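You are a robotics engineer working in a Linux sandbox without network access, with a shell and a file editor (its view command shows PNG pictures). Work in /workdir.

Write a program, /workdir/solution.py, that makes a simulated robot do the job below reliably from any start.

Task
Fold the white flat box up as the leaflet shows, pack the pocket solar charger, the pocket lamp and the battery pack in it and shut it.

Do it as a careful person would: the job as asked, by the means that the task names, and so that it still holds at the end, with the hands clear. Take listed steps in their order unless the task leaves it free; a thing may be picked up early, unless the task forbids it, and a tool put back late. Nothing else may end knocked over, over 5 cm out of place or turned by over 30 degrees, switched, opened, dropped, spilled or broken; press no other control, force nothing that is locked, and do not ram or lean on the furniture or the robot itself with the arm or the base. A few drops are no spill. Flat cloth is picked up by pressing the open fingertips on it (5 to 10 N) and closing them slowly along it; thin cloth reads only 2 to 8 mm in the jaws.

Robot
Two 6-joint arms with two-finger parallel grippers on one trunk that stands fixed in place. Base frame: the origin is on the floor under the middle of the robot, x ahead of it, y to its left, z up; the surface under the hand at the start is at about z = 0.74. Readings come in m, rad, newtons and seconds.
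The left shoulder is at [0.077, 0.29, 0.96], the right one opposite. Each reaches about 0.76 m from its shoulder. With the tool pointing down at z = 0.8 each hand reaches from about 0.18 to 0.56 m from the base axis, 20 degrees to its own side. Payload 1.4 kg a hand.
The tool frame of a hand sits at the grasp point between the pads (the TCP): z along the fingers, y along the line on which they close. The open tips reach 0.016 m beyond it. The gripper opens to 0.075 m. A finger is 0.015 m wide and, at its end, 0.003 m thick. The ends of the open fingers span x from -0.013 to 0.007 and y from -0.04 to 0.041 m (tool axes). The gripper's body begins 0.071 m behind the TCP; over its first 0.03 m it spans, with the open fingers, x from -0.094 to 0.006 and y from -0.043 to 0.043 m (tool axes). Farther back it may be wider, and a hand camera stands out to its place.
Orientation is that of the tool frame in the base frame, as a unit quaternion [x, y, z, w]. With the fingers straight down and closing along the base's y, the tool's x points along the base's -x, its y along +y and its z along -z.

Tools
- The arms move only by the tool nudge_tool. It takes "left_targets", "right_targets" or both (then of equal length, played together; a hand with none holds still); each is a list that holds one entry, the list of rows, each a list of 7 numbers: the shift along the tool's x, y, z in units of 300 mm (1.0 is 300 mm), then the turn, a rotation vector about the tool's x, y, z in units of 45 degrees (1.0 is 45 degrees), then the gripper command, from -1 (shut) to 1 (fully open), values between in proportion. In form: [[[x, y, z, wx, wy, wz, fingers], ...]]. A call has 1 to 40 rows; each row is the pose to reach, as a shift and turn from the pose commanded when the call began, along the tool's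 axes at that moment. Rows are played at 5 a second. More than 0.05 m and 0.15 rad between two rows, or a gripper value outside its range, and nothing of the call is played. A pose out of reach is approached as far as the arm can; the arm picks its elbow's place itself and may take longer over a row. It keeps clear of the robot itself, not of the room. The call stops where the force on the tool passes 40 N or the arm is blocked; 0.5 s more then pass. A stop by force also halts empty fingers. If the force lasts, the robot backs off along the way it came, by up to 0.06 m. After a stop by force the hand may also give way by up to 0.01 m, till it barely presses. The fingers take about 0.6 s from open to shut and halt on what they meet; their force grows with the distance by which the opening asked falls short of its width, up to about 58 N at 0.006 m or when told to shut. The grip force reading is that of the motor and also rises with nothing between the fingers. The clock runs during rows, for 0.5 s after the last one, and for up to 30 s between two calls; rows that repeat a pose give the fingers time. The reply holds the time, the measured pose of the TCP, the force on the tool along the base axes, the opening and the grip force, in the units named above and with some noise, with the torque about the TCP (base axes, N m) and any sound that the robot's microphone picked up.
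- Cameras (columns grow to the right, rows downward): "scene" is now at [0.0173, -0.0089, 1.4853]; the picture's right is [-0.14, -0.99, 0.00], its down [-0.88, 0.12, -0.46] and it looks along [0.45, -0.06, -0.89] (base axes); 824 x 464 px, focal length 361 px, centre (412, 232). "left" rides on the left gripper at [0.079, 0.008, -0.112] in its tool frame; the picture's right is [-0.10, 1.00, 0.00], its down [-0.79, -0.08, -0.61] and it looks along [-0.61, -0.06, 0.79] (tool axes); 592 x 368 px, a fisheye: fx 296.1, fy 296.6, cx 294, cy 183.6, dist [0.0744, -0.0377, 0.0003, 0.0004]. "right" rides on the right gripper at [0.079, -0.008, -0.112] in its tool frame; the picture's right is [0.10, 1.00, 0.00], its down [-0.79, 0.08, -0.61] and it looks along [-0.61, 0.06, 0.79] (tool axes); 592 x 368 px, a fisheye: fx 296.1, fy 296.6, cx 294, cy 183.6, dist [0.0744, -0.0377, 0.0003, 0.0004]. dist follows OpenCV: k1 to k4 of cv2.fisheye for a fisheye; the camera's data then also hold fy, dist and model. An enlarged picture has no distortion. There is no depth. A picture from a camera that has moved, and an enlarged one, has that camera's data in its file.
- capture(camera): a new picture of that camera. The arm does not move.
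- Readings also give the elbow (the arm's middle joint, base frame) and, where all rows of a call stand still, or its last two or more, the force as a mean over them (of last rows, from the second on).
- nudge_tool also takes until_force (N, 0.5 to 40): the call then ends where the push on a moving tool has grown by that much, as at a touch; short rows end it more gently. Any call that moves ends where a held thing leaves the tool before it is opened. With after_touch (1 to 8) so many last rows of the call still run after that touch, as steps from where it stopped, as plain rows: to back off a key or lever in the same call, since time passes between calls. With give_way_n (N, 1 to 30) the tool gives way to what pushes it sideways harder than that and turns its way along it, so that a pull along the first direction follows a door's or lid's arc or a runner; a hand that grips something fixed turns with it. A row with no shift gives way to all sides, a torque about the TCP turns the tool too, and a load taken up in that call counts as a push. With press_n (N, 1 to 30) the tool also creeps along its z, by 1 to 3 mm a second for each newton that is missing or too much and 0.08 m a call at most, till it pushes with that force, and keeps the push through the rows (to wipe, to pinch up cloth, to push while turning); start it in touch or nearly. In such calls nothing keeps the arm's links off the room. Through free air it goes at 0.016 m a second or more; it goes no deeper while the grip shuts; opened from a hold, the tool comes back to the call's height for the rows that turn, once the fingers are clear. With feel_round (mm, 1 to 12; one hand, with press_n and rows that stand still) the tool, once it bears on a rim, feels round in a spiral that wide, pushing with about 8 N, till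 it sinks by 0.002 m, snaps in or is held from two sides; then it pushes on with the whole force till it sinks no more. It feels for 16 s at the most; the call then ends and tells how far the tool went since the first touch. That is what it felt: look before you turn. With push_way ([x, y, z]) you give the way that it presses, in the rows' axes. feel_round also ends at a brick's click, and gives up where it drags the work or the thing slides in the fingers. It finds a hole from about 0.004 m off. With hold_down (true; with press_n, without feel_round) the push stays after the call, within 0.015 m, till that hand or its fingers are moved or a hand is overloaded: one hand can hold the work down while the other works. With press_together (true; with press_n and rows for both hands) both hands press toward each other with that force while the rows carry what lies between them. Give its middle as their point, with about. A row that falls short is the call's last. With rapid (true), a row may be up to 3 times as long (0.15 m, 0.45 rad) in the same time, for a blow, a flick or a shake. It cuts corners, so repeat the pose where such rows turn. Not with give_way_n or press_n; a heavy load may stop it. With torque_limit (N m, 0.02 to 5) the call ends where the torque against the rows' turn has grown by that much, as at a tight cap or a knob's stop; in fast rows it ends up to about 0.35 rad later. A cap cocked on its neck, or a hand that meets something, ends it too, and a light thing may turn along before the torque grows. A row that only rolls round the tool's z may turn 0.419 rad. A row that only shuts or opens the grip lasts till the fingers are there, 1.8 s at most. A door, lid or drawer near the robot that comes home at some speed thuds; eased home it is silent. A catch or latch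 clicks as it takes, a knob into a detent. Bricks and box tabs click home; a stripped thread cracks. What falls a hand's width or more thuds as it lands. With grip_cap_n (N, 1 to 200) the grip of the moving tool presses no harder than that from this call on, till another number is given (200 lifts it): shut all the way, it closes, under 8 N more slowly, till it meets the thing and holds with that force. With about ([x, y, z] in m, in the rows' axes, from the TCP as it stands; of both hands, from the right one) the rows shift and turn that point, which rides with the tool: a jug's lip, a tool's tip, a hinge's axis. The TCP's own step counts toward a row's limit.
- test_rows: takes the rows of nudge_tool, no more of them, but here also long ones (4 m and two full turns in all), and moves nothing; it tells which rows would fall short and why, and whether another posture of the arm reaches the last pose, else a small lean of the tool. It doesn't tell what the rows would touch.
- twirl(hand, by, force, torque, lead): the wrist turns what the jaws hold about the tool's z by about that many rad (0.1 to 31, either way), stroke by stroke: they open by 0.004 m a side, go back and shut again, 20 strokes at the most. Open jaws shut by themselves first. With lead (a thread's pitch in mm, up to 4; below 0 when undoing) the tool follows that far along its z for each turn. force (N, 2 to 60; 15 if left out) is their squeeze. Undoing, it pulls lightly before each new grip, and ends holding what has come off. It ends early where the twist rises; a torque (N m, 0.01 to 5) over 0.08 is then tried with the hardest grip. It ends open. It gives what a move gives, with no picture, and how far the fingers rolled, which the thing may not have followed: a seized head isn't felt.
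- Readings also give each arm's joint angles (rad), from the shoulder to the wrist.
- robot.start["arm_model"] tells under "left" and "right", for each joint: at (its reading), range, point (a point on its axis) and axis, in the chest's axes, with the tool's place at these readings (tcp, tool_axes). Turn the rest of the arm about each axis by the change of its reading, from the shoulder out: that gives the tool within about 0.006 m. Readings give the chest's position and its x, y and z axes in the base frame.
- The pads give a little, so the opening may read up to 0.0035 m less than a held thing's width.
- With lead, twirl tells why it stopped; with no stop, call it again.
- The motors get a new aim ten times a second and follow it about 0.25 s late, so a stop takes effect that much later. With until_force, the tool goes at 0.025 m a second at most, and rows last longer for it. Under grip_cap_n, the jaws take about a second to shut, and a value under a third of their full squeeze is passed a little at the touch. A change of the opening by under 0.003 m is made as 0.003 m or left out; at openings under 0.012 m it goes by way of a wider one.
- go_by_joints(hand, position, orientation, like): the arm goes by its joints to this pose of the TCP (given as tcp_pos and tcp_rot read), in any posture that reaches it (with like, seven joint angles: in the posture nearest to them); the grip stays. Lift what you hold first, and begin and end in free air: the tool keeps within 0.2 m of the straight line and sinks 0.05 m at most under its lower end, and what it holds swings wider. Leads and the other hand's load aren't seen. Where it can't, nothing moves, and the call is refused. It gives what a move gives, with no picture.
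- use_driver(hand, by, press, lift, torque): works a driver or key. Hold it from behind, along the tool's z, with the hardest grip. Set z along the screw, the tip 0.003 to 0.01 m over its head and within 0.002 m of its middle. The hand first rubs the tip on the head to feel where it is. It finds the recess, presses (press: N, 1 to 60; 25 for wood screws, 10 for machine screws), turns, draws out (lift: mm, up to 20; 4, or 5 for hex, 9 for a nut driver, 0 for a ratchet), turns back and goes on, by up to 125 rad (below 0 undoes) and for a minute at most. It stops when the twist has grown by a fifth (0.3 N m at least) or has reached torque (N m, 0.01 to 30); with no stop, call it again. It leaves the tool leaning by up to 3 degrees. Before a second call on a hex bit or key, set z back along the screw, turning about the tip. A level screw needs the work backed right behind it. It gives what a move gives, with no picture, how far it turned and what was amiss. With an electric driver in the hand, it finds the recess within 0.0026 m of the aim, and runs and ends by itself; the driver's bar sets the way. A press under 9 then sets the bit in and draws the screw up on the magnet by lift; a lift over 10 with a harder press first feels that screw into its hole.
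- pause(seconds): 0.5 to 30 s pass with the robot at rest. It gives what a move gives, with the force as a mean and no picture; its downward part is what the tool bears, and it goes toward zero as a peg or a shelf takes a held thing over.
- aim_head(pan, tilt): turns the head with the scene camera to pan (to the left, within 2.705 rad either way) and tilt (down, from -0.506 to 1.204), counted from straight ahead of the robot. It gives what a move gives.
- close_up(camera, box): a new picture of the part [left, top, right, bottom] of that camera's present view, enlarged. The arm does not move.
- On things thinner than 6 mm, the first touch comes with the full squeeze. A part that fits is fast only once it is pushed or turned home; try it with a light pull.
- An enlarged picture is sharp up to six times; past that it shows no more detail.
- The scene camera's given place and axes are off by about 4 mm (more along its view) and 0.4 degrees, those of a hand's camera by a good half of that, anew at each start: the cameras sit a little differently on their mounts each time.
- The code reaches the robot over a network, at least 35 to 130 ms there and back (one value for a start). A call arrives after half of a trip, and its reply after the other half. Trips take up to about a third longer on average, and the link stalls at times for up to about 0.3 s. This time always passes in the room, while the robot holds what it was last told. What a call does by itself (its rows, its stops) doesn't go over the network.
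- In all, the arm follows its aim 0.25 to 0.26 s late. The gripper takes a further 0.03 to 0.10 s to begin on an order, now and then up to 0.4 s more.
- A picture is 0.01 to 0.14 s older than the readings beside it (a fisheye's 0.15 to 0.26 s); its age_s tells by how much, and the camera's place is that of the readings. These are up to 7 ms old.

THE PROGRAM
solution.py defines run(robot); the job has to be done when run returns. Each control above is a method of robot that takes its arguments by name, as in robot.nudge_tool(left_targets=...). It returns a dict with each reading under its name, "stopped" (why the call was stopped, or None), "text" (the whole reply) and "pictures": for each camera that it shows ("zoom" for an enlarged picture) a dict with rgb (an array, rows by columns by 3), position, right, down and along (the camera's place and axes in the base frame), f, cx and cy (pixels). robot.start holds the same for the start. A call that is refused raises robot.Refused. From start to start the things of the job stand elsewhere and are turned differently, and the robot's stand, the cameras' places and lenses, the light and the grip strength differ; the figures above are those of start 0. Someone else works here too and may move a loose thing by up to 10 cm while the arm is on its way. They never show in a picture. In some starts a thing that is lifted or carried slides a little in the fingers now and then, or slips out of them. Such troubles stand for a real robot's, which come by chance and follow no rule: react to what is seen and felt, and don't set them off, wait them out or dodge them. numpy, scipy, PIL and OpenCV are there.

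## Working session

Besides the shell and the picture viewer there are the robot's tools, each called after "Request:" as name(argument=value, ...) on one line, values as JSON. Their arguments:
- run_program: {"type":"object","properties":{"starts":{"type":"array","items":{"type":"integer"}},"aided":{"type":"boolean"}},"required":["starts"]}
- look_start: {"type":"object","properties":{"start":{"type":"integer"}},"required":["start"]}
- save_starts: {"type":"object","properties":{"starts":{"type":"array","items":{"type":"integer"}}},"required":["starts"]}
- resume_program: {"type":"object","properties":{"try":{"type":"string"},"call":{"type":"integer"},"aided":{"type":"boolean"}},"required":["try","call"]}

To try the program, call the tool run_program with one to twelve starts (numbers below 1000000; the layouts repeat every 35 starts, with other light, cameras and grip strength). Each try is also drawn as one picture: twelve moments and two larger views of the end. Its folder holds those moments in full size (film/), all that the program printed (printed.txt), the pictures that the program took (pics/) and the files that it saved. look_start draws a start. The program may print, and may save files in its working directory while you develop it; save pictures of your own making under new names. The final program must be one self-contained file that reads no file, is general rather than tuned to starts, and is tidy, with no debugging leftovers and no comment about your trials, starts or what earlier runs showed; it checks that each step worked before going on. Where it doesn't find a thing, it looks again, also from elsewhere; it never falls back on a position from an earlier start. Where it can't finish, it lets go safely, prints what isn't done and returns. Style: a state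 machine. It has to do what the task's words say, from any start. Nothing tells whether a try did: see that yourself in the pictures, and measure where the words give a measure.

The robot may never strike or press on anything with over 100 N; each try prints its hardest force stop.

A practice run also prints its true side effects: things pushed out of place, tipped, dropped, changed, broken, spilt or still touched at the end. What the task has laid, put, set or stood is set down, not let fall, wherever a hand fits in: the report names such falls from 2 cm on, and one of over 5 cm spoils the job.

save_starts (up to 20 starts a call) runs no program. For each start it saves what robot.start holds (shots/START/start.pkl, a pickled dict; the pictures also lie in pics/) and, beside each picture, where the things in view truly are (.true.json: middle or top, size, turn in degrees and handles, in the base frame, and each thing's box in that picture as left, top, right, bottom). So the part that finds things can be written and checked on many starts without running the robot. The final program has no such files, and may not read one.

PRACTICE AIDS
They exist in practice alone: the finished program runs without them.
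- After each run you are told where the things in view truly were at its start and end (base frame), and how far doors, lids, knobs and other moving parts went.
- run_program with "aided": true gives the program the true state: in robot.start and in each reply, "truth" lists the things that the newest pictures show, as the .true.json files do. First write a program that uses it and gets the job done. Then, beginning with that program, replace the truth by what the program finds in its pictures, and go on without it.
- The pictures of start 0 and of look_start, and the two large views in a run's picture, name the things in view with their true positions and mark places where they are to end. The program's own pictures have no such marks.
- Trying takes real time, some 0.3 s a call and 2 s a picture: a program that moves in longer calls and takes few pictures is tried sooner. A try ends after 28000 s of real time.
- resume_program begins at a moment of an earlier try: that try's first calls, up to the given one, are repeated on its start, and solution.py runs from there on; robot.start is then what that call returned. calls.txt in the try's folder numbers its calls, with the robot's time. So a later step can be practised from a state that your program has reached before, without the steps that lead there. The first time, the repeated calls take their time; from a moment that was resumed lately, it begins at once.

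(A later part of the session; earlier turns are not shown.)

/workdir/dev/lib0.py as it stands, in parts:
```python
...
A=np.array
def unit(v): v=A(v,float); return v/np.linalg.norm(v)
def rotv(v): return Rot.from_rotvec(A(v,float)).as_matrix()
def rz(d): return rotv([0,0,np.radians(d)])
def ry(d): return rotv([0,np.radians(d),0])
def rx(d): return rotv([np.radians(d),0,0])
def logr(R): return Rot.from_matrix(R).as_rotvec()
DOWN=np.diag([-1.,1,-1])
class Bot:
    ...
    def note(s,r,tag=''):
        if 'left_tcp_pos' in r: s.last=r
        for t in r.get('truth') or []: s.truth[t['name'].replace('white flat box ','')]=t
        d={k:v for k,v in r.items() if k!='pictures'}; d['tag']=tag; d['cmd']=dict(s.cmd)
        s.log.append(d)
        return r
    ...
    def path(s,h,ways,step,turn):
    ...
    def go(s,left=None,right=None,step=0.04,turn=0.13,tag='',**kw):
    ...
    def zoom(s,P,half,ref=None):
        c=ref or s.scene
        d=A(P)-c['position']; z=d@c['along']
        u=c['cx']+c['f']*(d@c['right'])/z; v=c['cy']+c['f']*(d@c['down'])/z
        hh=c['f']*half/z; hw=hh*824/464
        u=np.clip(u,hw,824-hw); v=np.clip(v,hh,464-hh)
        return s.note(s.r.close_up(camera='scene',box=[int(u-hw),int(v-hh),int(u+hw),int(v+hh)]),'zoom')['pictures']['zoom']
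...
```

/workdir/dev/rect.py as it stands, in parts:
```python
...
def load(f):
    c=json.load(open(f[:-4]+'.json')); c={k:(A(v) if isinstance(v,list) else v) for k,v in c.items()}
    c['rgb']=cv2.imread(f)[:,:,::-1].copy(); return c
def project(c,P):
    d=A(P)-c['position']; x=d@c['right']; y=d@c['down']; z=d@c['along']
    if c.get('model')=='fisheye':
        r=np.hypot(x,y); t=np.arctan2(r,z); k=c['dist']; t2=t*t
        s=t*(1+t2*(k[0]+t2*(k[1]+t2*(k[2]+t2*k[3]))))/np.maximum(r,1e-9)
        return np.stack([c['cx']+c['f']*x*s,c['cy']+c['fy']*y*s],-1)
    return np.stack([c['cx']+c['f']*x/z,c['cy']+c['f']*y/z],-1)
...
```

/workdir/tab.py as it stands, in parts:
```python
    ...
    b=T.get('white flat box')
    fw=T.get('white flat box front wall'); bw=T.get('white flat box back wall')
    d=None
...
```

View /workdir/pics/rect.png

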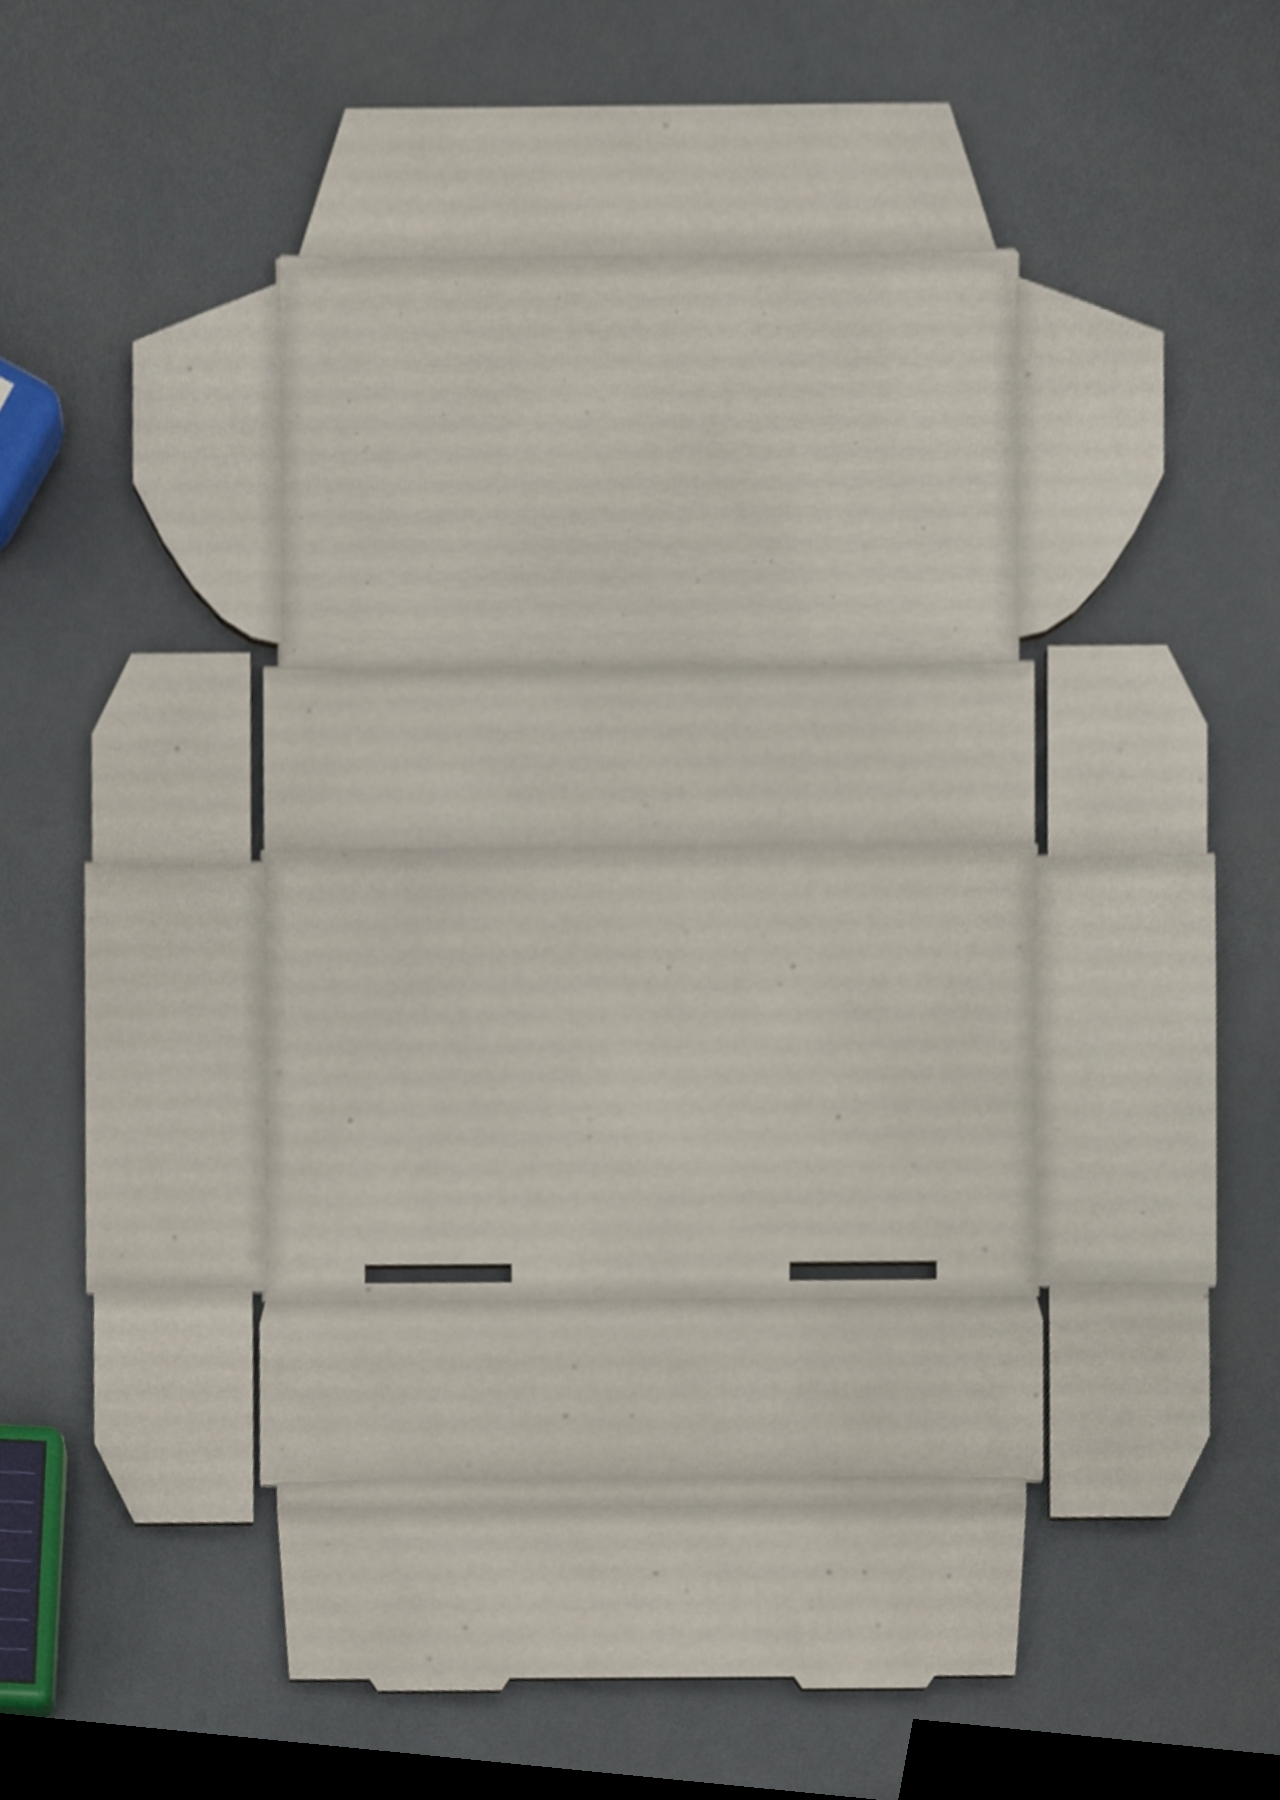

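```bash
cd /workdir; cat > dev/model0.py <<'E'
from lib0 import *
from rect import load,project
TH=0.003
def mirror(h): return h+[(u,-v) for u,v in h[::-1]]
def flipv(p): return [(u,-v) for u,v in p[::-1]]
SIDE=[(-53.5,96.5),(-53.5,141.5),(53.5,141.5),(53.5,96.5)]
FEAR=[(-53.2,100.2),(-110.8,100.2),(-110.8,129.5),(-91.5,139.5),(-53.2,139.5)]
BEAR=[(53.2,139.5),(85.5,139.5),(105,129.5),(105,100.2),(53.2,100.2)]
WING=[(108,92),(109.5,99),(113.8,106),(122.5,114.2),(133.2,121.1),(148.2,128.7),(183,128.7),(197.5,92)]
# name: parent, pivot, axis, outline
PANELS={
 'floor':(None,(0,0),(0,0),mirror([(-56.5,96.5),(56.5,96.5)])),
 'left side':('floor',(0,96.5),(1,0),SIDE),
 'right side':('floor',(0,-96.5),(-1,0),flipv(SIDE)),
 'left front ear':('left side',(-53.2,120),(0,1),FEAR),
 'right front ear':('right side',(-53.2,-120),(0,1),flipv(FEAR)),
 'left back ear':('left side',(53.2,120),(0,-1),BEAR),
 'right back ear':('right side',(53.2,-120),(0,-1),flipv(BEAR)),
 'front wall':('floor',(-56.5,0),(0,1),mirror([(-101.5,97.8),(-61.5,97.8),(-56.5,96.5)])),
 'wall top':('front wall',(-101.5,0),(0,1),mirror([(-108.4,93.2),(-101.5,93.2)])),
 'inner wall':('wall top',(-108.4,0),(0,1),mirror([(-150.3,35.5),(-153.3,37.8),(-153.3,68.6),(-150.3,71),(-150.3,90.5),(-108.4,93.2)])),
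 'back wall':('floor',(56.5,0),(0,-1),mirror([(56.5,96.1),(101.5,96.1)])),
 'lid':('back wall',(101.5,0),(0,-1),mirror([(101.5,92),(204.6,92)])),
 'left lid wing':('lid',(153,92),(1,0),WING),
 'right lid wing':('lid',(153,-92),(-1,0),flipv(WING)),
 'lid flap':('lid',(204.6,0),(0,-1),mirror([(204.6,87),(241.5,75.2)])),
}
SLOTS=[[(-51.5,34.8),(-46.8,34.8),(-46.8,71.4),(-51.5,71.4)]]; SLOTS.append(flipv(SLOTS[0]))
def flatmask(S,us,vs):
    m=np.zeros((len(us),len(vs)),np.uint8)
    f=lambda p:np.round(A([[(v/1000-vs[0])/S,(u/1000-us[0])/S] for u,v in p])*16).astype(np.int32)
    for n,p in PANELS.items(): cv2.fillPoly(m,[f(p[3])],1,shift=4)
    for p in SLOTS: cv2.fillPoly(m,[f(p)],0,shift=4)
    return m
def outline(ds=4):
    S=0.0002; us=np.arange(-0.17,0.26,S); vs=np.arange(-0.16,0.16,S); m=flatmask(S,us,vs)
    P=[];N=[]
    for poly in [p[3] for p in PANELS.values()]+SLOTS:
        poly=A(poly,float)
        for a,b in zip(poly,np.roll(poly,-1,0)):
            L=np.linalg.norm(b-a); n=int(L/ds)
            if L<5.5: continue
            t=(b-a)/L; nn=A([t[1],-t[0]])
            for k in range(n):
                p=a+(b-a)*(k+0.5)/n
                g=lambda q:m[int(round((q[0]/1000-us[0])/S)),int(round((q[1]/1000-vs[0])/S))]
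                for sg in (1,-1):
                    if g(p-sg*nn*1) and not any(g(p+sg*nn*d) for d in (0.8,2,3,4.2)): P.append(p); N.append(sg*nn)
    P=A(P)/1000; return np.c_[P,np.full(len(P),TH)],np.c_[A(N),np.zeros(len(N))]
OP,ON=outline()
def moved(c,x):
    d=dict(c); R=rotv(x[3:]); d['position']=c['position']+x[:3]
    for k in ('right','down','along'): d[k]=R@c[k]
    return d
def camR(c): return np.c_[c['right'],c['down'],c['along']]
def bil(g,uv): 
    uv=(uv-0.5).astype(np.float32); return cv2.remap(g,uv[...,0],uv[...,1],cv2.INTER_LINEAR,borderMode=cv2.BORDER_REPLICATE)
def edges(g,uv,nrm,rng,thr,mask=None):
    ts=np.arange(-rng-2,rng+2.01,0.5); pr=bil(g,uv[:,None]+nrm[:,None]*ts[None,:,None])
    d=pr[:,:-4]-pr[:,4:]; d=d*(pr[:,:-4]>thr*0.9); tt=ts[2:-2]
    k=np.argmax(d*(1-0.3*(tt/rng)**2),1); k=np.clip(k,1,len(tt)-2); i=np.arange(len(k))
    a,b,c=d[i,k-1],d[i,k],d[i,k+1]; off=tt[k]+0.5*np.clip(0.5*(a-c)/np.minimum(a-2*b+c,-1e-3),-1,1)
    H,W=g.shape; q=uv+nrm*off[:,None]
    ok=(b>thr*0.15)&(q[:,0]>3)&(q[:,0]<W-3)&(q[:,1]>3)&(q[:,1]<H-3)
    if mask is not None: ok&=bil(mask,q)<0.5
    return off,ok
def fitcam(c,C,Rb,x0=None,rngs=(30,22,15,10,6,4,2.5,2),mask=None,prior=(0.03,0.15)):
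    g=cv2.GaussianBlur(c['rgb'].min(2).astype(np.float32),(0,0),0.6); thr=0.6*np.percentile(g,97)
    x=np.zeros(6) if x0 is None else x0.copy()
    N=ON@Rb.T; T=np.cross(N,[0,0,1]); P0=C+OP@Rb.T
    for rng in rngs:
        cc=moved(c,x); P=P0.copy(); P[:,2]-=TH*0.6*(((cc['position']-P0)*N).sum(1)>0)
        uv=project(cc,P); t=project(cc,P+T*1e-3)-uv; n=np.c_[t[:,1],-t[:,0]]; n/=np.linalg.norm(n,axis=1)[:,None]
        n*=np.sign(((project(cc,P+N*1e-3)-uv)*n).sum(1))[:,None]
        off,ok=edges(g,uv,n,rng,thr,mask)
        J=np.stack([((project(moved(c,x+e*1e-5),P)-uv)*n).sum(1)/1e-5 for e in np.eye(6)],1)
        dx=np.zeros(6); W=np.diag([prior[0]**-2]*3+[prior[1]**-2]*3)
        for it in range(8):
            r=off-J@dx; s=max(rng*0.25*(1 if it>2 else 3),0.4); w=ok/(1+(r/s)**2)**2
            H=J.T@(J*w[:,None])+W; dx=np.linalg.solve(H,J.T@(w*off)-W@x)
        x+=dx
    inl=ok&(abs(r)<1)
    return x,inl.sum(),np.sqrt(np.mean(r[inl]**2)),np.linalg.inv(H)
def draw(c,C,Rb):
    im=c['rgb'].copy()
    for u,v in project(c,C+OP@Rb.T): cv2.circle(im,(int((u-.5)*8),int((v-.5)*8)),6,(255,0,0),-1,shift=3)
    return im
E
cat > dev/e2.py <<'E'
import sys; sys.path.insert(0,'/workdir/dev')
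from lib0 import *
def run(robot):
    b=Bot(robot); b.scene=robot.start['pictures']['scene']
    t=b.truth['white flat box']; C=A(t['centre']); rng=np.random.default_rng(1)
    park={'left':([0.25,0.35,0.98],DOWN),'right':([0.22,-0.45,0.95],DOWN)}
    b.go(left=[park['left']],right=[park['right']])
    b.zoom(C+[0.045,0,0],0.2)
    out=[]
    for h,sg in (('right',-1),('left',1)):
        for k in range(22):
            P=C+[rng.uniform(-0.08,0.08),rng.uniform(-0.06,0.06)+sg*0.03+0.03*(sg>0),rng.uniform(0.06,0.16)]
            d=P-A([0.06,0.3*sg,0]); az=np.degrees(np.arctan2(d[1],d[0]))
            R=rz(az)@rx(rng.uniform(-25,25))@ry(rng.uniform(-35,5)-(15 if sg>0 else 0))@rz(rng.uniform(-95,95))@DOWN
            b.go(**{h:[(b.cmd[h][0]*0.5+P*0.5+[0,0,0.02],rz(az)@ry(-15)@DOWN),(P,R),(P,R)]})
            r=b.note(robot.capture(camera=h)); p=r['pictures'][h]
            out.append((h,{k:v for k,v in b.last.items() if k!='pictures'},p,b.cmd[h]))
        b.go(**{h:[(b.cmd[h][0]+[0,0,0.08],rz(az)@ry(-15)@DOWN),park[h]]})
    pickle.dump((robot.start,out),open('cal.pkl','wb'))
E
cp dev/e2.py solution.py
```

```text
(no output)
```

Request:
run_program(starts=[28,63], aided=true)

```text
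start 28: the program ran to its end; ended at 186 s after 92 calls; force stops 0; side effects: none; picture: runs/005_start28/film.png
truly, at the start (base frame, m): white flat box middle [0.378, -0.088, 0.741], turned -90.0 degrees; pocket solar charger middle [0.356, 0.105, 0.748], turned 56.0 degrees; white flat box inside top [0.38, -0.088, 0.743], turned -90.0 degrees; pocket lamp middle [0.453, 0.107, 0.749], turned -126.0 degrees; battery pack middle [0.548, 0.113, 0.749], turned -26.0 degrees; white flat box front wall middle [0.299, -0.088, 0.741], turned to -0.0 degrees (shut 90.0, open 0.0); white flat box wall top middle [0.273, -0.088, 0.741], turned to -0.0 degrees (shut 90.0, open 0.0); white flat box inner wall middle [0.248, -0.088, 0.741], turned to -0.0 degrees (shut 90.0, open 0.0); white flat box right front ear middle [0.296, -0.207, 0.741], turned to -0.0 degrees (shut 90.0, open 0.0); white flat box right side middle [0.378, -0.208, 0.741], turned to 0.0 degrees (shut 90.0, open 0.0); white flat box back wall middle [0.458, -0.088, 0.741], turned to -0.0 degrees (shut 90.0, open 0.0); white flat box left front ear middle [0.297, 0.031, 0.741], turned to -0.0 degrees (shut 90.0, open 0.0); white flat box left side middle [0.378, 0.031, 0.741], turned to 0.0 degrees (shut 90.0, open 0.0); white flat box right back ear middle [0.457, -0.207, 0.741], turned to 0.0 degrees (shut 90.0, open 0.0); white flat box left back ear middle [0.457, 0.03, 0.741], turned to 0.0 degrees (shut 90.0, open 0.0); white flat box lid middle [0.532, -0.088, 0.741], turned to -0.0 degrees (shut 90.0, open 0.0)
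truly, at the end (base frame, m): white flat box middle [0.378, -0.088, 0.741], turned -90.0 degrees; pocket solar charger middle [0.356, 0.105, 0.748], turned 56.0 degrees; white flat box inside top [0.38, -0.088, 0.743], turned -90.0 degrees; pocket lamp middle [0.453, 0.107, 0.749], turned -126.0 degrees; battery pack middle [0.548, 0.113, 0.749], turned -26.0 degrees; white flat box right front ear middle [0.296, -0.207, 0.741], turned to -0.0 degrees (shut 90.0, open 0.0); white flat box right side middle [0.378, -0.208, 0.741], turned to 0.0 degrees (shut 90.0, open 0.0); red plug middle [0.277, -0.782, 0.746], turned 0.0 degrees; white flat box right back ear middle [0.457, -0.207, 0.741], turned to 0.0 degrees (shut 90.0, open 0.0); white flat box left front ear middle [0.297, 0.031, 0.741], turned to -0.0 degrees (shut 90.0, open 0.0); yellow plug middle [0.337, -0.777, 0.746], turned 0.0 degrees; white flat box left side middle [0.378, 0.031, 0.741], turned to 0.0 degrees (shut 90.0, open 0.0); white flat box inner wall middle [0.248, -0.088, 0.741], turned to -0.0 degrees (shut 90.0, open 0.0); white flat box wall top middle [0.273, -0.088, 0.741], turned to -0.0 degrees (shut 90.0, open 0.0); white flat box front wall middle [0.299, -0.088, 0.741], turned to -0.0 degrees (shut 90.0, open 0.0); box leaflet middle [0.644, -0.479, 0.873], turned -90.0 degrees
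truly, parts that move: white flat box front wall turns from 90 (shut) to 0 (open) degrees: -0 at the start, -0 to -0 on the way, -0 at the end; white flat box wall top turns from 90 (shut) to 0 (open) degrees: -0 at the start, -0 to -0 on the way, -0 at the end; white flat box inner wall turns from 90 (shut) to 0 (open) degrees: -0 at the start, -0 to -0 on the way, -0 at the end; white flat box right front ear turns from 90 (shut) to 0 (open) degrees: -0 at the start, -0 to -0 on the way, -0 at the end; white flat box right side turns from 90 (shut) to 0 (open) degrees: 0 at the start, 0 to 0 on the way, 0 at the end; white flat box back wall turns from 90 (shut) to 0 (open) degrees: -0 at the start, -0 to -0 on the way, -0 at the end; white flat box left front ear turns from 90 (shut) to 0 (open) degrees: -0 at the start, -0 to -0 on the way, -0 at the end; white flat box left side turns from 90 (shut) to 0 (open) degrees: 0 at the start, 0 to 0 on the way, 0 at the end

start 63: the program ran to its end; ended at 182 s after 92 calls; force stops 0; side effects: none; picture: runs/005_start63/film.png
truly, at the start (base frame, m): white flat box middle [0.378, -0.088, 0.741], turned -90.0 degrees; pocket solar charger middle [0.356, 0.105, 0.748], turned 56.0 degrees; white flat box inside top [0.38, -0.088, 0.743], turned -90.0 degrees; pocket lamp middle [0.453, 0.107, 0.749], turned -126.0 degrees; battery pack middle [0.548, 0.113, 0.749], turned -26.0 degrees; white flat box front wall middle [0.299, -0.088, 0.741], turned to -0.0 degrees (shut 90.0, open 0.0); white flat box wall top middle [0.273, -0.088, 0.741], turned to -0.0 degrees (shut 90.0, open 0.0); white flat box inner wall middle [0.248, -0.088, 0.741], turned to -0.0 degrees (shut 90.0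, open 0.0); white flat box right front ear middle [0.297, -0.207, 0.741], turned to -0.0 degrees (shut 90.0, open 0.0); white flat box right side middle [0.378, -0.207, 0.741], turned to 0.0 degrees (shut 90.0, open 0.0); white flat box left front ear middle [0.297, 0.031, 0.741], turned to -0.0 degrees (shut 90.0, open 0.0); white flat box back wall middle [0.458, -0.088, 0.741], turned to -0.0 degrees (shut 90.0, open 0.0); white flat box left side middle [0.378, 0.031, 0.741], turned to 0.0 degrees (shut 90.0, open 0.0); white flat box right back ear middle [0.457, -0.207, 0.741], turned to 0.0 degrees (shut 90.0, open 0.0); white flat box left back ear middle [0.457, 0.031, 0.741], turned to 0.0 degrees (shut 90.0, open 0.0); white flat box lid middle [0.532, -0.088, 0.741], turned to -0.0 degrees (shut 90.0, open 0.0)
truly, at the end (base frame, m): white flat box middle [0.378, -0.088, 0.741], turned -90.0 degrees; pocket solar charger middle [0.356, 0.105, 0.748], turned 56.0 degrees; white flat box inside top [0.38, -0.088, 0.743], turned -90.0 degrees; pocket lamp middle [0.453, 0.107, 0.749], turned -126.0 degrees; battery pack middle [0.548, 0.113, 0.749], turned -26.0 degrees; white flat box right front ear middle [0.297, -0.207, 0.741], turned to -0.0 degrees (shut 90.0, open 0.0); white flat box right side middle [0.378, -0.207, 0.741], turned to 0.0 degrees (shut 90.0, open 0.0); red plug middle [0.277, -0.782, 0.746], turned 0.0 degrees; white flat box right back ear middle [0.457, -0.207, 0.741], turned to 0.0 degrees (shut 90.0, open 0.0); white flat box left front ear middle [0.297, 0.031, 0.741], turned to -0.0 degrees (shut 90.0, open 0.0); yellow plug middle [0.337, -0.777, 0.746], turned 0.0 degrees; white flat box left side middle [0.378, 0.031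, 0.741], turned to 0.0 degrees (shut 90.0, open 0.0); white flat box inner wall middle [0.248, -0.088, 0.741], turned to -0.0 degrees (shut 90.0, open 0.0); white flat box wall top middle [0.273, -0.088, 0.741], turned to -0.0 degrees (shut 90.0, open 0.0); white flat box front wall middle [0.299, -0.088, 0.741], turned to -0.0 degrees (shut 90.0, open 0.0); box leaflet middle [0.644, -0.478, 0.873], turned -90.0 degrees
truly, parts that move: white flat box front wall turns from 90 (shut) to 0 (open) degrees: -0 at the start, -0 to -0 on the way, -0 at the end; white flat box wall top turns from 90 (shut) to 0 (open) degrees: -0 at the start, -0 to -0 on the way, -0 at the end; white flat box inner wall turns from 90 (shut) to 0 (open) degrees: -0 at the start, -0 to -0 on the way, -0 at the end; white flat box right front ear turns from 90 (shut) to 0 (open) degrees: -0 at the start, -0 to -0 on the way, -0 at the end; white flat box right side turns from 90 (shut) to 0 (open) degrees: 0 at the start, 0 to 0 on the way, 0 at the end; white flat box left front ear turns from 90 (shut) to 0 (open) degrees: -0 at the start, -0 to -0 on the way, -0 at the end; white flat box back wall turns from 90 (shut) to 0 (open) degrees: -0 at the start, -0 to -0 on the way, -0 at the end; white flat box left side turns from 90 (shut) to 0 (open) degrees: 0 at the start, 0 to 0 on the way, 0 at the end
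```

```bash
cd /workdir; cat > dev/cal1.py <<'E'
import sys; sys.path.insert(0,'/workdir/dev')
from model0 import *
C=A([0.3783,-0.0878,0.74]); Rb=np.eye(3)
for run in ('005_start28','005_start63'):
    start,out=pickle.load(open(f'runs/{run}/cal.pkl','rb'))
    c=load(f'runs/{run}/pics/002_zoom.png'); x,n,e,_=fitcam(c,C,Rb,prior=(0.005,0.01)); print('scene',x[:3]*1000,np.degrees(x[3:]),n,e)
    ims=[];res=[]
    for h,r,c,cmd in out:
        best=None
        for tr in range(8):
            x0=np.r_[0,0,0,np.random.randn(3)*0.04*(tr>0)]
            f=fitcam(c,C,Rb,x0)
            if best is None or f[1]>best[1]: best=f
        x,n,e,cov=best
        p=A(r[h+'_tcp_pos']); R=Rot.from_quat(r[h+'_tcp_rot']).as_matrix()
        dR=rotv(x[3:]); pt=c['position']+x[:3]+dR@(p-c['position'])
        res.append((h,r,pt,dR@R,n))
        if run[-1]=='8': print(h[0],A(r[h+'_joint angles'])[[0,1,3,4,5,6]].round(2),'dtcp',np.round((pt-p)*1000,1),'rot',np.round(np.degrees(x[3:]),1),'tool',np.round(np.degrees(R.T@x[3:]),1),n,round(e,2))
        ims.append(cv2.resize(draw(moved(c,x),C,Rb),None,fx=.66,fy=.66,interpolation=cv2.INTER_AREA))
    pickle.dump((start,res),open(f'runs/{run}/res.pkl','wb'))
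    cv2.imwrite('pics/a.png',np.vstack([np.hstack(ims[i:i+4]) for i in (0,4,24)])[:,:,::-1])
E
python3 dev/cal1.py
```

```text
scene [  8.5129  -0.0187 -12.1903] [-0.2992  0.1241 -0.2414] 351 0.39117175567406354
r [0.44 0.52 1.94 0.35 1.14 0.21] dtcp [ 5.9  1.  -5.8] rot [-1.4 -0.1 -0.2] tool [ 1.4  0.3 -0. ] 172 0.36
r [0.6  0.74 1.35 1.03 1.98 0.02] dtcp [ 6.6 -0.2 -4.7] rot [-1.  -0.1  0.2] tool [ 0.8  0.3 -0.3] 170 0.33
r [0.62 0.24 2.24 0.15 1.59 0.28] dtcp [ 6.2 -0.5 -3.8] rot [-1.3 -0.  -0.2] tool [ 1.2  0.4 -0.4] 217 0.3
r [ 0.79  0.09  2.25  0.59  1.82 -1.37] dtcp [ 1.4  1.1 -5.7] rot [-1.4 -0.7 -0. ] tool [-0.1  1.5 -0.4] 235 0.31
r [ 0.68  0.44  1.98  0.26  1.82 -1.47] dtcp [ 0.8  0.6 -6.4] rot [-1.1 -0.3 -0.3] tool [-0.2  1.1 -0.3] 187 0.32
r [ 0.41  0.25  2.01  0.69  1.34 -1.33] dtcp [ 0.2  4.6 -4.6] rot [-1.7 -0.2  0.3] tool [-0.2  1.6 -0.5] 238 0.26
r [ 0.97  0.34  2.1   0.66  1.98 -0.88] dtcp [ 3.8  2.1 -5. ] rot [-1.5 -1.   0.1] tool [ 0.6  1.6 -0.4] 214 0.3
r [ 0.52  0.3   1.86  0.73  1.59 -0.75] dtcp [ 1.7  4.1 -5.8] rot [-1.3 -0.3  0.1] tool [ 0.6  1.1 -0.4] 263 0.31
r [ 0.68  0.06  2.28  0.32  1.35 -0.89] dtcp [ 2.2  3.4 -5.5] rot [-1.5 -0.5 -0.5] tool [ 0.5  1.6 -0.1] 192 0.3
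r [ 0.3   0.36  1.81  1.02  1.26 -0.07] dtcp [-2.4  3.4 -4.7] rot [-1.7 -3.   0.5] tool [ 2.7 -2.  -1. ] 171 0.34
r [0.24 0.36 1.9  0.89 1.38 0.55] dtcp [ 5.3 -0.6 -7.5] rot [-1.2  0.2  0.7] tool [ 1.2 -0.1 -0.6] 251 0.29
r [0.4  0.12 2.19 0.39 1.12 0.04] dtcp [ 4.7  2.5 -5.2] rot [-1.4 -0.   0.1] tool [ 1.2  0.7 -0.3] 217 0.34
r [ 0.68  0.66  1.56  0.88  2.   -1.17] dtcp [ 1.3  0.7 -5.3] rot [-1.5 -0.6  0.1] tool [ 0.3  1.5 -0.4] 242 0.39
r [0.56 0.72 1.27 1.08 1.79 0.94] dtcp [ 4.9 -2.9 -4.5] rot [-1.3 -0.1  0.2] tool [ 1.1 -0.6 -0.4] 171 0.27
r [0.41 0.36 1.81 0.64 1.87 0.57] dtcp [ 4.2 -0.5 -3.7] rot [-1.2  0.2  0.2] tool [ 1.  -0.1 -0.7] 176 0.26
r [0.56 0.36 2.03 0.35 2.03 0.24] dtcp [ 5.6 -1.3 -2. ] rot [-1.2 -0.  -0.2] tool [ 1.1  0.2 -0.5] 153 0.28
r [0.53 0.36 1.96 0.67 1.37 0.13] dtcp [ 6.1 -0.5 -5.8] rot [-1.3 -0.2  0.2] tool [ 1.2  0.4 -0.3] 234 0.37
r [0.45 0.51 1.56 0.83 1.69 0.94] dtcp [ 3.5 -2.9 -5.5] rot [-1.  -0.1  0.6] tool [ 0.7 -0.5 -0.9] 176 0.28
r [ 0.59  0.57  1.86  0.34  2.   -0.8 ] dtcp [ 3.3  3.4 -5.7] rot [-1.1 -0.2 -0.3] tool [ 0.5  1.  -0.2] 217 0.39
r [0.39 0.52 1.71 0.75 1.64 0.14] dtcp [ 6.2 -1.  -5.5] rot [-0.9  0.   0.1] tool [ 0.9  0.2 -0.2] 182 0.31
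r [0.59 0.42 1.73 0.69 1.67 0.4 ] dtcp [ 5.2 -0.9 -4.3] rot [-1.4 -0.  -0.1] tool [ 1.3  0.2 -0.4] 192 0.25
r [ 0.66  0.12  2.37  0.28  1.77 -0.18] dtcp [ 6.6  0.7 -4.4] rot [-1.2 -0.2 -0.1] tool [ 0.9  0.7 -0.4] 259 0.35
l [0.62 0.53 1.61 0.53 1.76 1.26] dtcp [  2.3  16.  -19.2] rot [ 3.6  2.6 -2.4] tool [-3.5  0.9  3.5] 134 0.21
l [ 0.86  0.56  2.07 -0.21  1.63 -1.13] dtcp [  7.7  13.  -19.2] rot [ 4.8  1.8 -1.5] tool [4.1 2.3 2.6] 226 0.33
l [ 0.94  0.5   1.98  0.2   1.87 -1.09] dtcp [  8.3  13.3 -17.1] rot [ 5.1  1.7 -1.8] tool [3.5 2.5 3.7] 195 0.33
l [ 0.74  0.61  1.86 -0.12  1.8   0.58] dtcp [  7.1  14.7 -19.5] rot [ 5.1  2.6 -1.8] tool [-2.6  3.8  3.8] 162 0.23
l [ 0.9   0.38  2.21 -0.06  1.81  1.4 ] dtcp [  8.2  18.  -19.9] rot [ 5.5  2.1 -2.2] tool [-4.7  0.7  4.1] 208 0.32
l [0.56 0.45 2.02 0.12 1.34 1.4 ] dtcp [  2.2  11.1 -20.1] rot [ 3.4  2.3 -2.2] tool [-4.3  0.5  1.8] 182 0.28
l [ 0.77  0.27  1.96  0.49  1.46 -0.35] dtcp [  6.2  13.5 -14.3] rot [ 3.9  2.1 -1.8] tool [1.  4.3 1.8] 311 0.27
l [ 0.89  0.76  1.48  0.71  1.57 -0.64] dtcp [  7.8  16.3 -11.4] rot [ 4.2  2.3 -1.9] tool [2.5 4.  2.1] 239 0.34
l [ 0.93  0.61  2.05 -0.37  1.93 -0.8 ] dtcp [ 11.9  10.3 -18.1] rot [ 5.5  1.6 -1.8] tool [2.9 2.8 4.4] 189 0.33
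l [0.73 1.04 0.62 1.16 1.65 0.39] dtcp [  0.6  13.  -13.7] rot [ 4.3  2.7 -1.9] tool [-2.5  4.1  2.7] 180 0.29
l [ 0.77  0.46  2.12 -0.04  1.53 -0.06] dtcp [  7.1  15.1 -16.3] rot [ 4.5  2.1 -1.9] tool [-0.1  4.8  2.3] 296 0.35
l [0.87 0.61 1.53 0.69 1.46 0.31] dtcp [  8.8  17.7 -14.8] rot [ 4.2  2.  -2. ] tool [-1.9  4.3  1.8] 261 0.27
l [ 0.68  0.69  1.37  0.75  1.4  -0.76] dtcp [  1.9  10.5 -12.6] rot [ 3.6  2.3 -2.1] tool [2.6 3.6 1.7] 284 0.35
l [0.9  0.22 2.14 0.28 1.81 0.32] dtcp [  8.8  17.  -16.2] rot [ 5.   2.3 -1.9] tool [-1.7  4.3  3.6] 304 0.32
l [ 0.87  0.27  2.27 -0.15  1.53  1.37] dtcp [  9.3  14.7 -23.2] rot [ 5.2  1.7 -1.7] tool [-5.1  0.7  2.4] 248 0.34
l [ 1.09  0.44  2.27 -0.22  1.84 -1.17] dtcp [ 12.1  14.3 -19. ] rot [ 5.6  1.  -1.8] tool [4.1 2.  3.9] 187 0.33
l [0.87 0.45 2.12 0.02 1.53 1.4 ] dtcp [  7.8  17.2 -20. ] rot [ 5.   2.  -1.9] tool [-5.2  0.4  2.3] 212 0.36
l [ 0.84  0.79  1.29  0.92  1.9  -1.44] dtcp [  2.5   9.8 -13.9] rot [ 4.8  2.2 -2. ] tool [3.9 1.8 3.7] 159 0.26
l [ 1.05  0.45  2.19 -0.17  1.71 -0.73] dtcp [ 11.4  15.9 -17.8] rot [ 5.6  1.2 -2. ] tool [3.2 3.8 3.4] 203 0.29
l [ 1.08  0.5   1.75  0.47  1.76 -1.45] dtcp [  8.8  14.2 -18.5] rot [ 5.5  1.2 -2. ] tool [4.7 1.2 3.4] 196 0.32
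l [ 0.89  0.42  2.42 -0.56  1.58 -1.24] dtcp [  8.3   9.7 -20.6] rot [ 4.9  1.3 -1.7] tool [4.3 1.6 2.7] 187 0.33
l [ 1.14  0.43  2.19 -0.08  1.99 -1.58] dtcp [ 12.3  13.5 -21.3] rot [ 5.5  1.1 -2. ] tool [ 4.1 -0.1  4.4] 168 0.34
scene [ 1.1629  1.6562 -0.4484] [-0.0576  0.273  -0.0947] 352 0.3708210810711942
numpy/_core/fromnumeric.py:3860: RuntimeWarning: Mean of empty slice.
  return _methods._mean(a, axis=axis, dtype=dtype,
numpy/_core/_methods.py:144: RuntimeWarning: invalid value encountered in scalar divide
  ret = ret.dtype.type(ret / rcount)
```

View /workdir/pics/a.png

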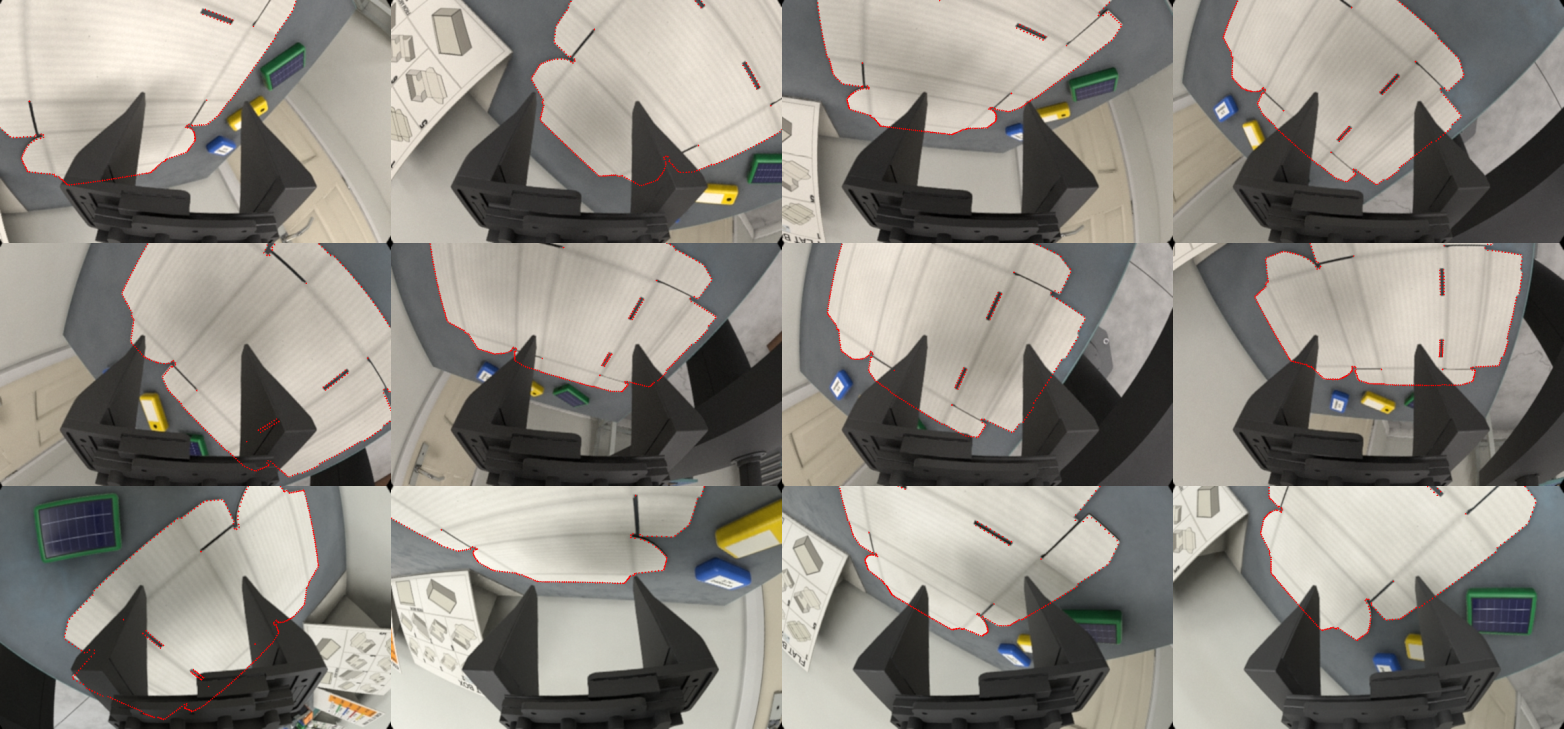

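```bash
cd /workdir; cat > dev/kin0.py <<'E'
from lib0 import *
IDX=[0,1,3,4,5,6]
class Kin:
    def __init__(s,start,h):
        m=start['arm_model'][h]; s.at=A(m['at'])[IDX]; s.pt=A(m['point'])[IDX]+[0,0,0.96]; s.ax=A([unit(a) for a in A(m['axis'])[IDX]])
        s.tcp=A(m['tcp'])+[0,0,0.96]; u,_,v=np.linalg.svd(A(m['tool_axes']).T); s.R=u@v; s.lim=A(m['range'])[IDX]
    def chain(s,q):
        R=np.eye(3); t=np.zeros(3); pts=[];axs=[]
        for p,a,d in zip(s.pt,s.ax,q-s.at):
            pts.append(R@p+t); axs.append(R@a); Q=rotv(a*d); t=t+R@(p-Q@p); R=R@Q
        return R@s.tcp+t,R@s.R,A(pts),A(axs)
    def jac(s,q):
        p,R,P,X=s.chain(q); return np.r_[np.cross(X,p-P).T,X.T]
    def grav(s,q):
        p,R,P,X=s.chain(q); coms=[(1,1.47,(P[1]+P[2])/2),(2,0.98,(P[2]+P[3])/2),(3,0.47,(P[3]+P[4])/2),(4,0.4,P[5]),(5,0.6,P[5]+R[:,2]*0.04)]
        return A([sum(X[j]@np.cross(c-P[j],[0,0,-9.81*m]) for k,m,c in coms if k>=j) for j in range(6)])
E
cat > dev/cal2.py <<'E'
import sys; sys.path.insert(0,'/workdir/dev')
from kin0 import *
from scipy.optimize import least_squares
for run in ('005_start28','005_start63'):
    start,res=pickle.load(open(f'runs/{run}/res.pkl','rb'))
    for h in ('left','right'):
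        K=Kin(start,h); D=[(A(r[h+'_joint angles'])[IDX],A(r[h+'_tcp_pos']),Rot.from_quat(r[h+'_tcp_rot']).as_matrix(),pt,Rt) for hh,r,pt,Rt,n in res if hh==h and n>130]
        print(run,h,len(D),'fk err',np.abs([K.chain(d[0])[0]-d[1] for d in D]).max(0)*1000)
        G=A([K.grav(d[0]) for d in D])
        for mode in range(2):
            def f(x):
                o=[]
                for (q,p,R,pt,Rt),g in zip(D,G):
                    a,Aa,_,_=K.chain(q); b,B,_,_=K.chain(q+x[:6]+(x[12:18]*g if mode else 0))
                    Rm=B@Aa.T@R; pm=p+b-a
                    o.append(np.r_[(pm+Rm@x[6:9]-pt)*1000,np.degrees(logr(Rm@rotv(x[9:12])@Rt.T))*5])
                return np.r_[np.ravel(o),x[:6]/0.1,x[6:9]/0.005,x[9:12]/0.005,x[12:]/0.02]
            s=least_squares(f,np.zeros(18),loss='soft_l1'); r=s.fun[:-18].reshape(-1,6)
            print('  dq',np.degrees(s.x[:6]).round(2),'mount',(s.x[6:9]*1000).round(1),np.degrees(s.x[9:12]).round(2),'comp',np.degrees(s.x[12:]).round(2),'med res',(np.median(abs(r),0)*1.48).round(2))
        print('  grav',G.mean(0),G.std(0))
E
python3 dev/cal2.py
```

```text
005_start28 left 22 fk err [0.7352 0.6503 0.7251]
  dq [-1.84  1.52 -1.41  4.39 -0.39 -4.09] mount [-2.1 -0.1  8.3] [-0.17  0.06  0.  ] comp [0. 0. 0. 0. 0. 0.] med res [1.64 2.95 1.26 2.62 1.72 1.29]
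  dq [-1.86  2.63 -1.36  4.1  -0.39 -4.1 ] mount [-1.9 -0.1  7.2] [-0.12  0.13  0.  ] comp [ 0.   -0.1  -0.02  0.07  1.08 -0.  ] med res [2.04 2.74 0.9  2.45 1.5  1.29]
  grav [ 0.      8.6971  4.676   0.8125 -0.0483 -0.    ] [0.     1.4503 0.4439 0.2374 0.0875 0.    ]
005_start28 right 22 fk err [0.536  0.4693 0.6019]
  dq [ 0.25  0.41 -0.22  0.15  1.24 -0.12] mount [-3.7  0.5  4.7] [-0.04  0.25 -0.  ] comp [0. 0. 0. 0. 0. 0.] med res [1.35 0.81 0.72 1.13 0.53 0.72]
  dq [ 0.23  0.48 -0.94  0.14  1.25 -0.14] mount [-3.7  0.7  5.4] [-0.03  0.26 -0.  ] comp [-0.   -0.02  0.15  0.26  0.58  0.  ] med res [1.22 0.86 0.63 0.84 0.57 0.72]
  grav [ 0.      7.7396  4.7137  0.4307 -0.0412  0.    ] [0.     1.4699 0.2645 0.2328 0.1546 0.    ]
005_start63 left 22 fk err [0.714  0.4915 0.6441]
  dq [-1.97  1.76 -1.76  4.42 -0.43 -4.38] mount [-1.8  0.1  7.1] [-0.21  0.08  0.01] comp [0. 0. 0. 0. 0. 0.] med res [1.93 3.03 1.67 3.1  2.32 1.42]
  dq [-1.97  2.89 -1.64  4.07 -0.37 -4.37] mount [-1.5  0.3  6.1] [-0.16  0.12  0.01] comp [ 0.   -0.11 -0.04  0.15  1.61 -0.  ] med res [2.55 2.66 1.04 2.58 1.51 1.33]
  grav [ 0.      8.689   4.6741  0.8141 -0.0489  0.    ] [0.     1.447  0.4429 0.2375 0.0879 0.    ]
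005_start63 right 22 fk err [0.5023 0.5881 0.5301]
  dq [ 0.18  0.43 -0.16 -0.06  1.22 -0.21] mount [-0.6 -0.7  2.3] [0.17 0.01 0.  ] comp [0. 0. 0. 0. 0. 0.] med res [1.53 1.36 0.98 1.05 0.64 0.91]
  dq [ 0.16  0.58 -0.99 -0.13  1.23 -0.23] mount [-0.6 -0.4  3. ] [0.16 0.02 0.  ] comp [ 0.   -0.03  0.17  0.41  0.44 -0.  ] med res [1.18 1.13 0.72 1.02 0.89 0.85]
  grav [ 0.      7.7313  4.7123  0.432  -0.0415 -0.    ] [0.     1.4779 0.2627 0.2317 0.1551 0.    ]
```

```bash
cd /workdir; cat > dev/cal3.py <<'E'
import sys; sys.path.insert(0,'/workdir/dev')
from kin0 import *
from scipy.optimize import least_squares
for run in ('005_start28','005_start63'):
    start,res=pickle.load(open(f'runs/{run}/res.pkl','rb'))
    for h in ('left','right'):
        K=Kin(start,h); D=[(A(r[h+'_joint angles'])[IDX],A(r[h+'_tcp_pos']),Rot.from_quat(r[h+'_tcp_rot']).as_matrix(),pt,Rt) for hh,r,pt,Rt,n in res if hh==h and n>130]
        G=A([K.grav(d[0]) for d in D]); Q=A([d[0] for d in D]); Qm=Q.mean(0)
        for mode in ['scale','base','base+scale','sign']:
            def f(x):
                o=[]
                for (q,p,R,pt,Rt),g in zip(D,G):
                    dq=x[:6]+(x[12:18]*(q-Qm) if 'scale' in mode else 0)+(x[12:18]*np.tanh(g/0.05) if 'sign' in mode else 0)
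                    a,Aa,_,_=K.chain(q); b,B,_,_=K.chain(q+dq)
                    if 'base' in mode:
                        Rb=rotv(x[21:24]); b=K.pt[0]+Rb@(b-K.pt[0])+x[18:21]; B=Rb@B
                    Rm=B@Aa.T@R; pm=p+b-a
                    o.append(np.r_[(pm+Rm@x[6:9]-pt)*1000,np.degrees(logr(Rm@rotv(x[9:12])@Rt.T))*5])
                return np.r_[np.ravel(o),x[:6]/0.1,x[6:9]/0.005,x[9:12]/0.005,x[12:18]/0.05,x[18:21]/0.02,x[21:]/0.05]
            s=least_squares(f,np.zeros(24),loss='soft_l1'); r=s.fun[:-24].reshape(-1,6)
            print(run[-2:],h[0],mode,'dq',np.degrees(s.x[:6]).round(1),'m',(s.x[6:9]*1000).round(1),'k',np.degrees(s.x[12:18]).round(1),'b',(s.x[18:21]*1000).round(1),np.degrees(s.x[21:]).round(1),'res',(np.median(abs(r),0)*1.48).round(1))
E
python3 dev/cal3.py
```

```text
28 l scale dq [-1.9  2.2 -1.7  3.9 -0.5 -4.1] m [-2.5 -0.2  5.1] k [-2.2 -0.6  0.4  0.4 -1.5  0. ] b [0. 0. 0.] [0. 0. 0.] res [1.3 1.8 1.2 2.1 2.1 1.6]
28 l base dq [ 0.2  0.1  0.8  3.7 -0.4 -1.8] m [-2.   0.6  3.4] k [0. 0. 0. 0. 0. 0.] b [18.6  2.2 -3.9] [ 0.8 -0.7 -0.1] res [1.2 0.8 1.  1.2 0.9 0.8]
28 l base+scale dq [ 0.2  0.2  0.7  3.9 -0.5 -1.7] m [-2.3  0.5  2.5] k [-0.6 -0.6 -0.7 -0.5 -0.5 -0. ] b [18.8  2.5 -5.7] [ 0.7 -1.  -0.1] res [0.6 0.8 1.  1.1 0.7 0.7]
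28 l sign dq [-1.8  1.1 -1.1  3.6 -0.4 -4.1] m [-2.1 -0.2  9. ] k [-0.   0.3 -0.3  0.8  0.2 -0. ] b [0. 0. 0.] [0. 0. 0.] res [1.7 3.  1.1 2.4 2.1 1.3]
28 r scale dq [ 0.2  0.5 -0.1  0.   1.2 -0.1] m [-4.3  0.2  4.1] k [-1.  -0.5 -0.3 -0.3 -0.3 -0. ] b [0. 0. 0.] [0. 0. 0.] res [1.2 0.9 0.6 1.  0.4 0.6]
28 r base dq [ 0.2 -0.1  0.3  0.3  0.9 -0.1] m [-4.   0.1  3.1] k [-0.  0.  0.  0.  0.  0.] b [ 2.7  1.4 -3.1] [-0.2 -0.3  0. ] res [1.  1.  0.7 0.9 0.5 0.7]
28 r base+scale dq [0.2 0.2 0.1 0.7 0.9 0. ] m [-4.5  0.1  2.9] k [-0.8 -0.2 -0.4 -0.4 -0.4 -0. ] b [ 3.   0.8 -5. ] [-0.  -0.7  0.1] res [0.6 1.  0.7 0.9 0.5 0.7]
28 r sign dq [ 0.3  0.3 -0.2 -0.9  1.3 -0.1] m [-3.8  0.5  5.1] k [-0.   0.1 -0.   1.2  0.1  0. ] b [0. 0. 0.] [0. 0. 0.] res [1.3 1.  0.7 0.8 0.4 0.7]
63 l scale dq [-2.   2.3 -2.   4.  -0.5 -4.4] m [-2.2 -0.1  4.4] k [-2.3 -0.5  0.5  0.3 -1.7  0. ] b [0. 0. 0.] [0. 0. 0.] res [1.3 1.6 1.1 2.  2.4 1.7]
63 l base dq [ 0.2  0.3  0.5  3.7 -0.4 -2. ] m [-1.7  0.7  1.6] k [ 0. -0. -0. -0.  0. -0.] b [19.7  2.2 -4.2] [ 0.8 -0.8 -0. ] res [1.2 1.  0.6 1.  1.  0.7]
63 l base+scale dq [ 0.2  0.4  0.3  4.1 -0.5 -2. ] m [-2.2  0.7  0.9] k [-0.8 -0.4 -0.6 -0.5 -0.5  0. ] b [19.3  2.6 -6.4] [ 0.7 -1.  -0. ] res [1.  1.  0.6 0.8 0.8 0.8]
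63 l sign dq [-2.   1.3 -1.3  3.7 -0.3 -4.4] m [-1.7 -0.   7.8] k [-0.   0.3 -0.3  0.8  0.3 -0. ] b [0. 0. 0.] [0. 0. 0.] res [2.1 3.  1.4 2.4 2.2 1.6]
63 r scale dq [ 0.2  0.5 -0.1 -0.2  1.1 -0.2] m [-1.1 -0.8  1.5] k [-1.  -0.8 -0.4 -0.5 -0.3 -0. ] b [0. 0. 0.] [0. 0. 0.] res [1.1 1.1 0.7 1.  0.9 0.6]
63 r base dq [ 0.2 -0.1  0.5  0.   0.9 -0.1] m [-0.8 -0.9  0.6] k [-0.  0.  0. -0.  0. -0.] b [ 3.6  1.4 -3.3] [-0.1 -0.4  0. ] res [1.1 1.1 0.6 1.  0.7 0.8]
63 r base+scale dq [ 0.2  0.3  0.2  0.5  0.9 -0. ] m [-1.3 -0.9  0.3] k [-0.8 -0.5 -0.6 -0.6 -0.4 -0.1] b [ 3.7  0.6 -5.3] [ 0.1 -0.8  0.1] res [0.8 1.2 0.6 1.  0.4 0.4]
63 r sign dq [ 0.2  0.3 -0.1 -0.7  1.3 -0.2] m [-0.6 -0.7  2.9] k [-0.   0.1 -0.   0.8  0.1 -0. ] b [0. 0. 0.] [0. 0. 0.] res [1.3 1.1 1.  1.  0.6 0.8]
```

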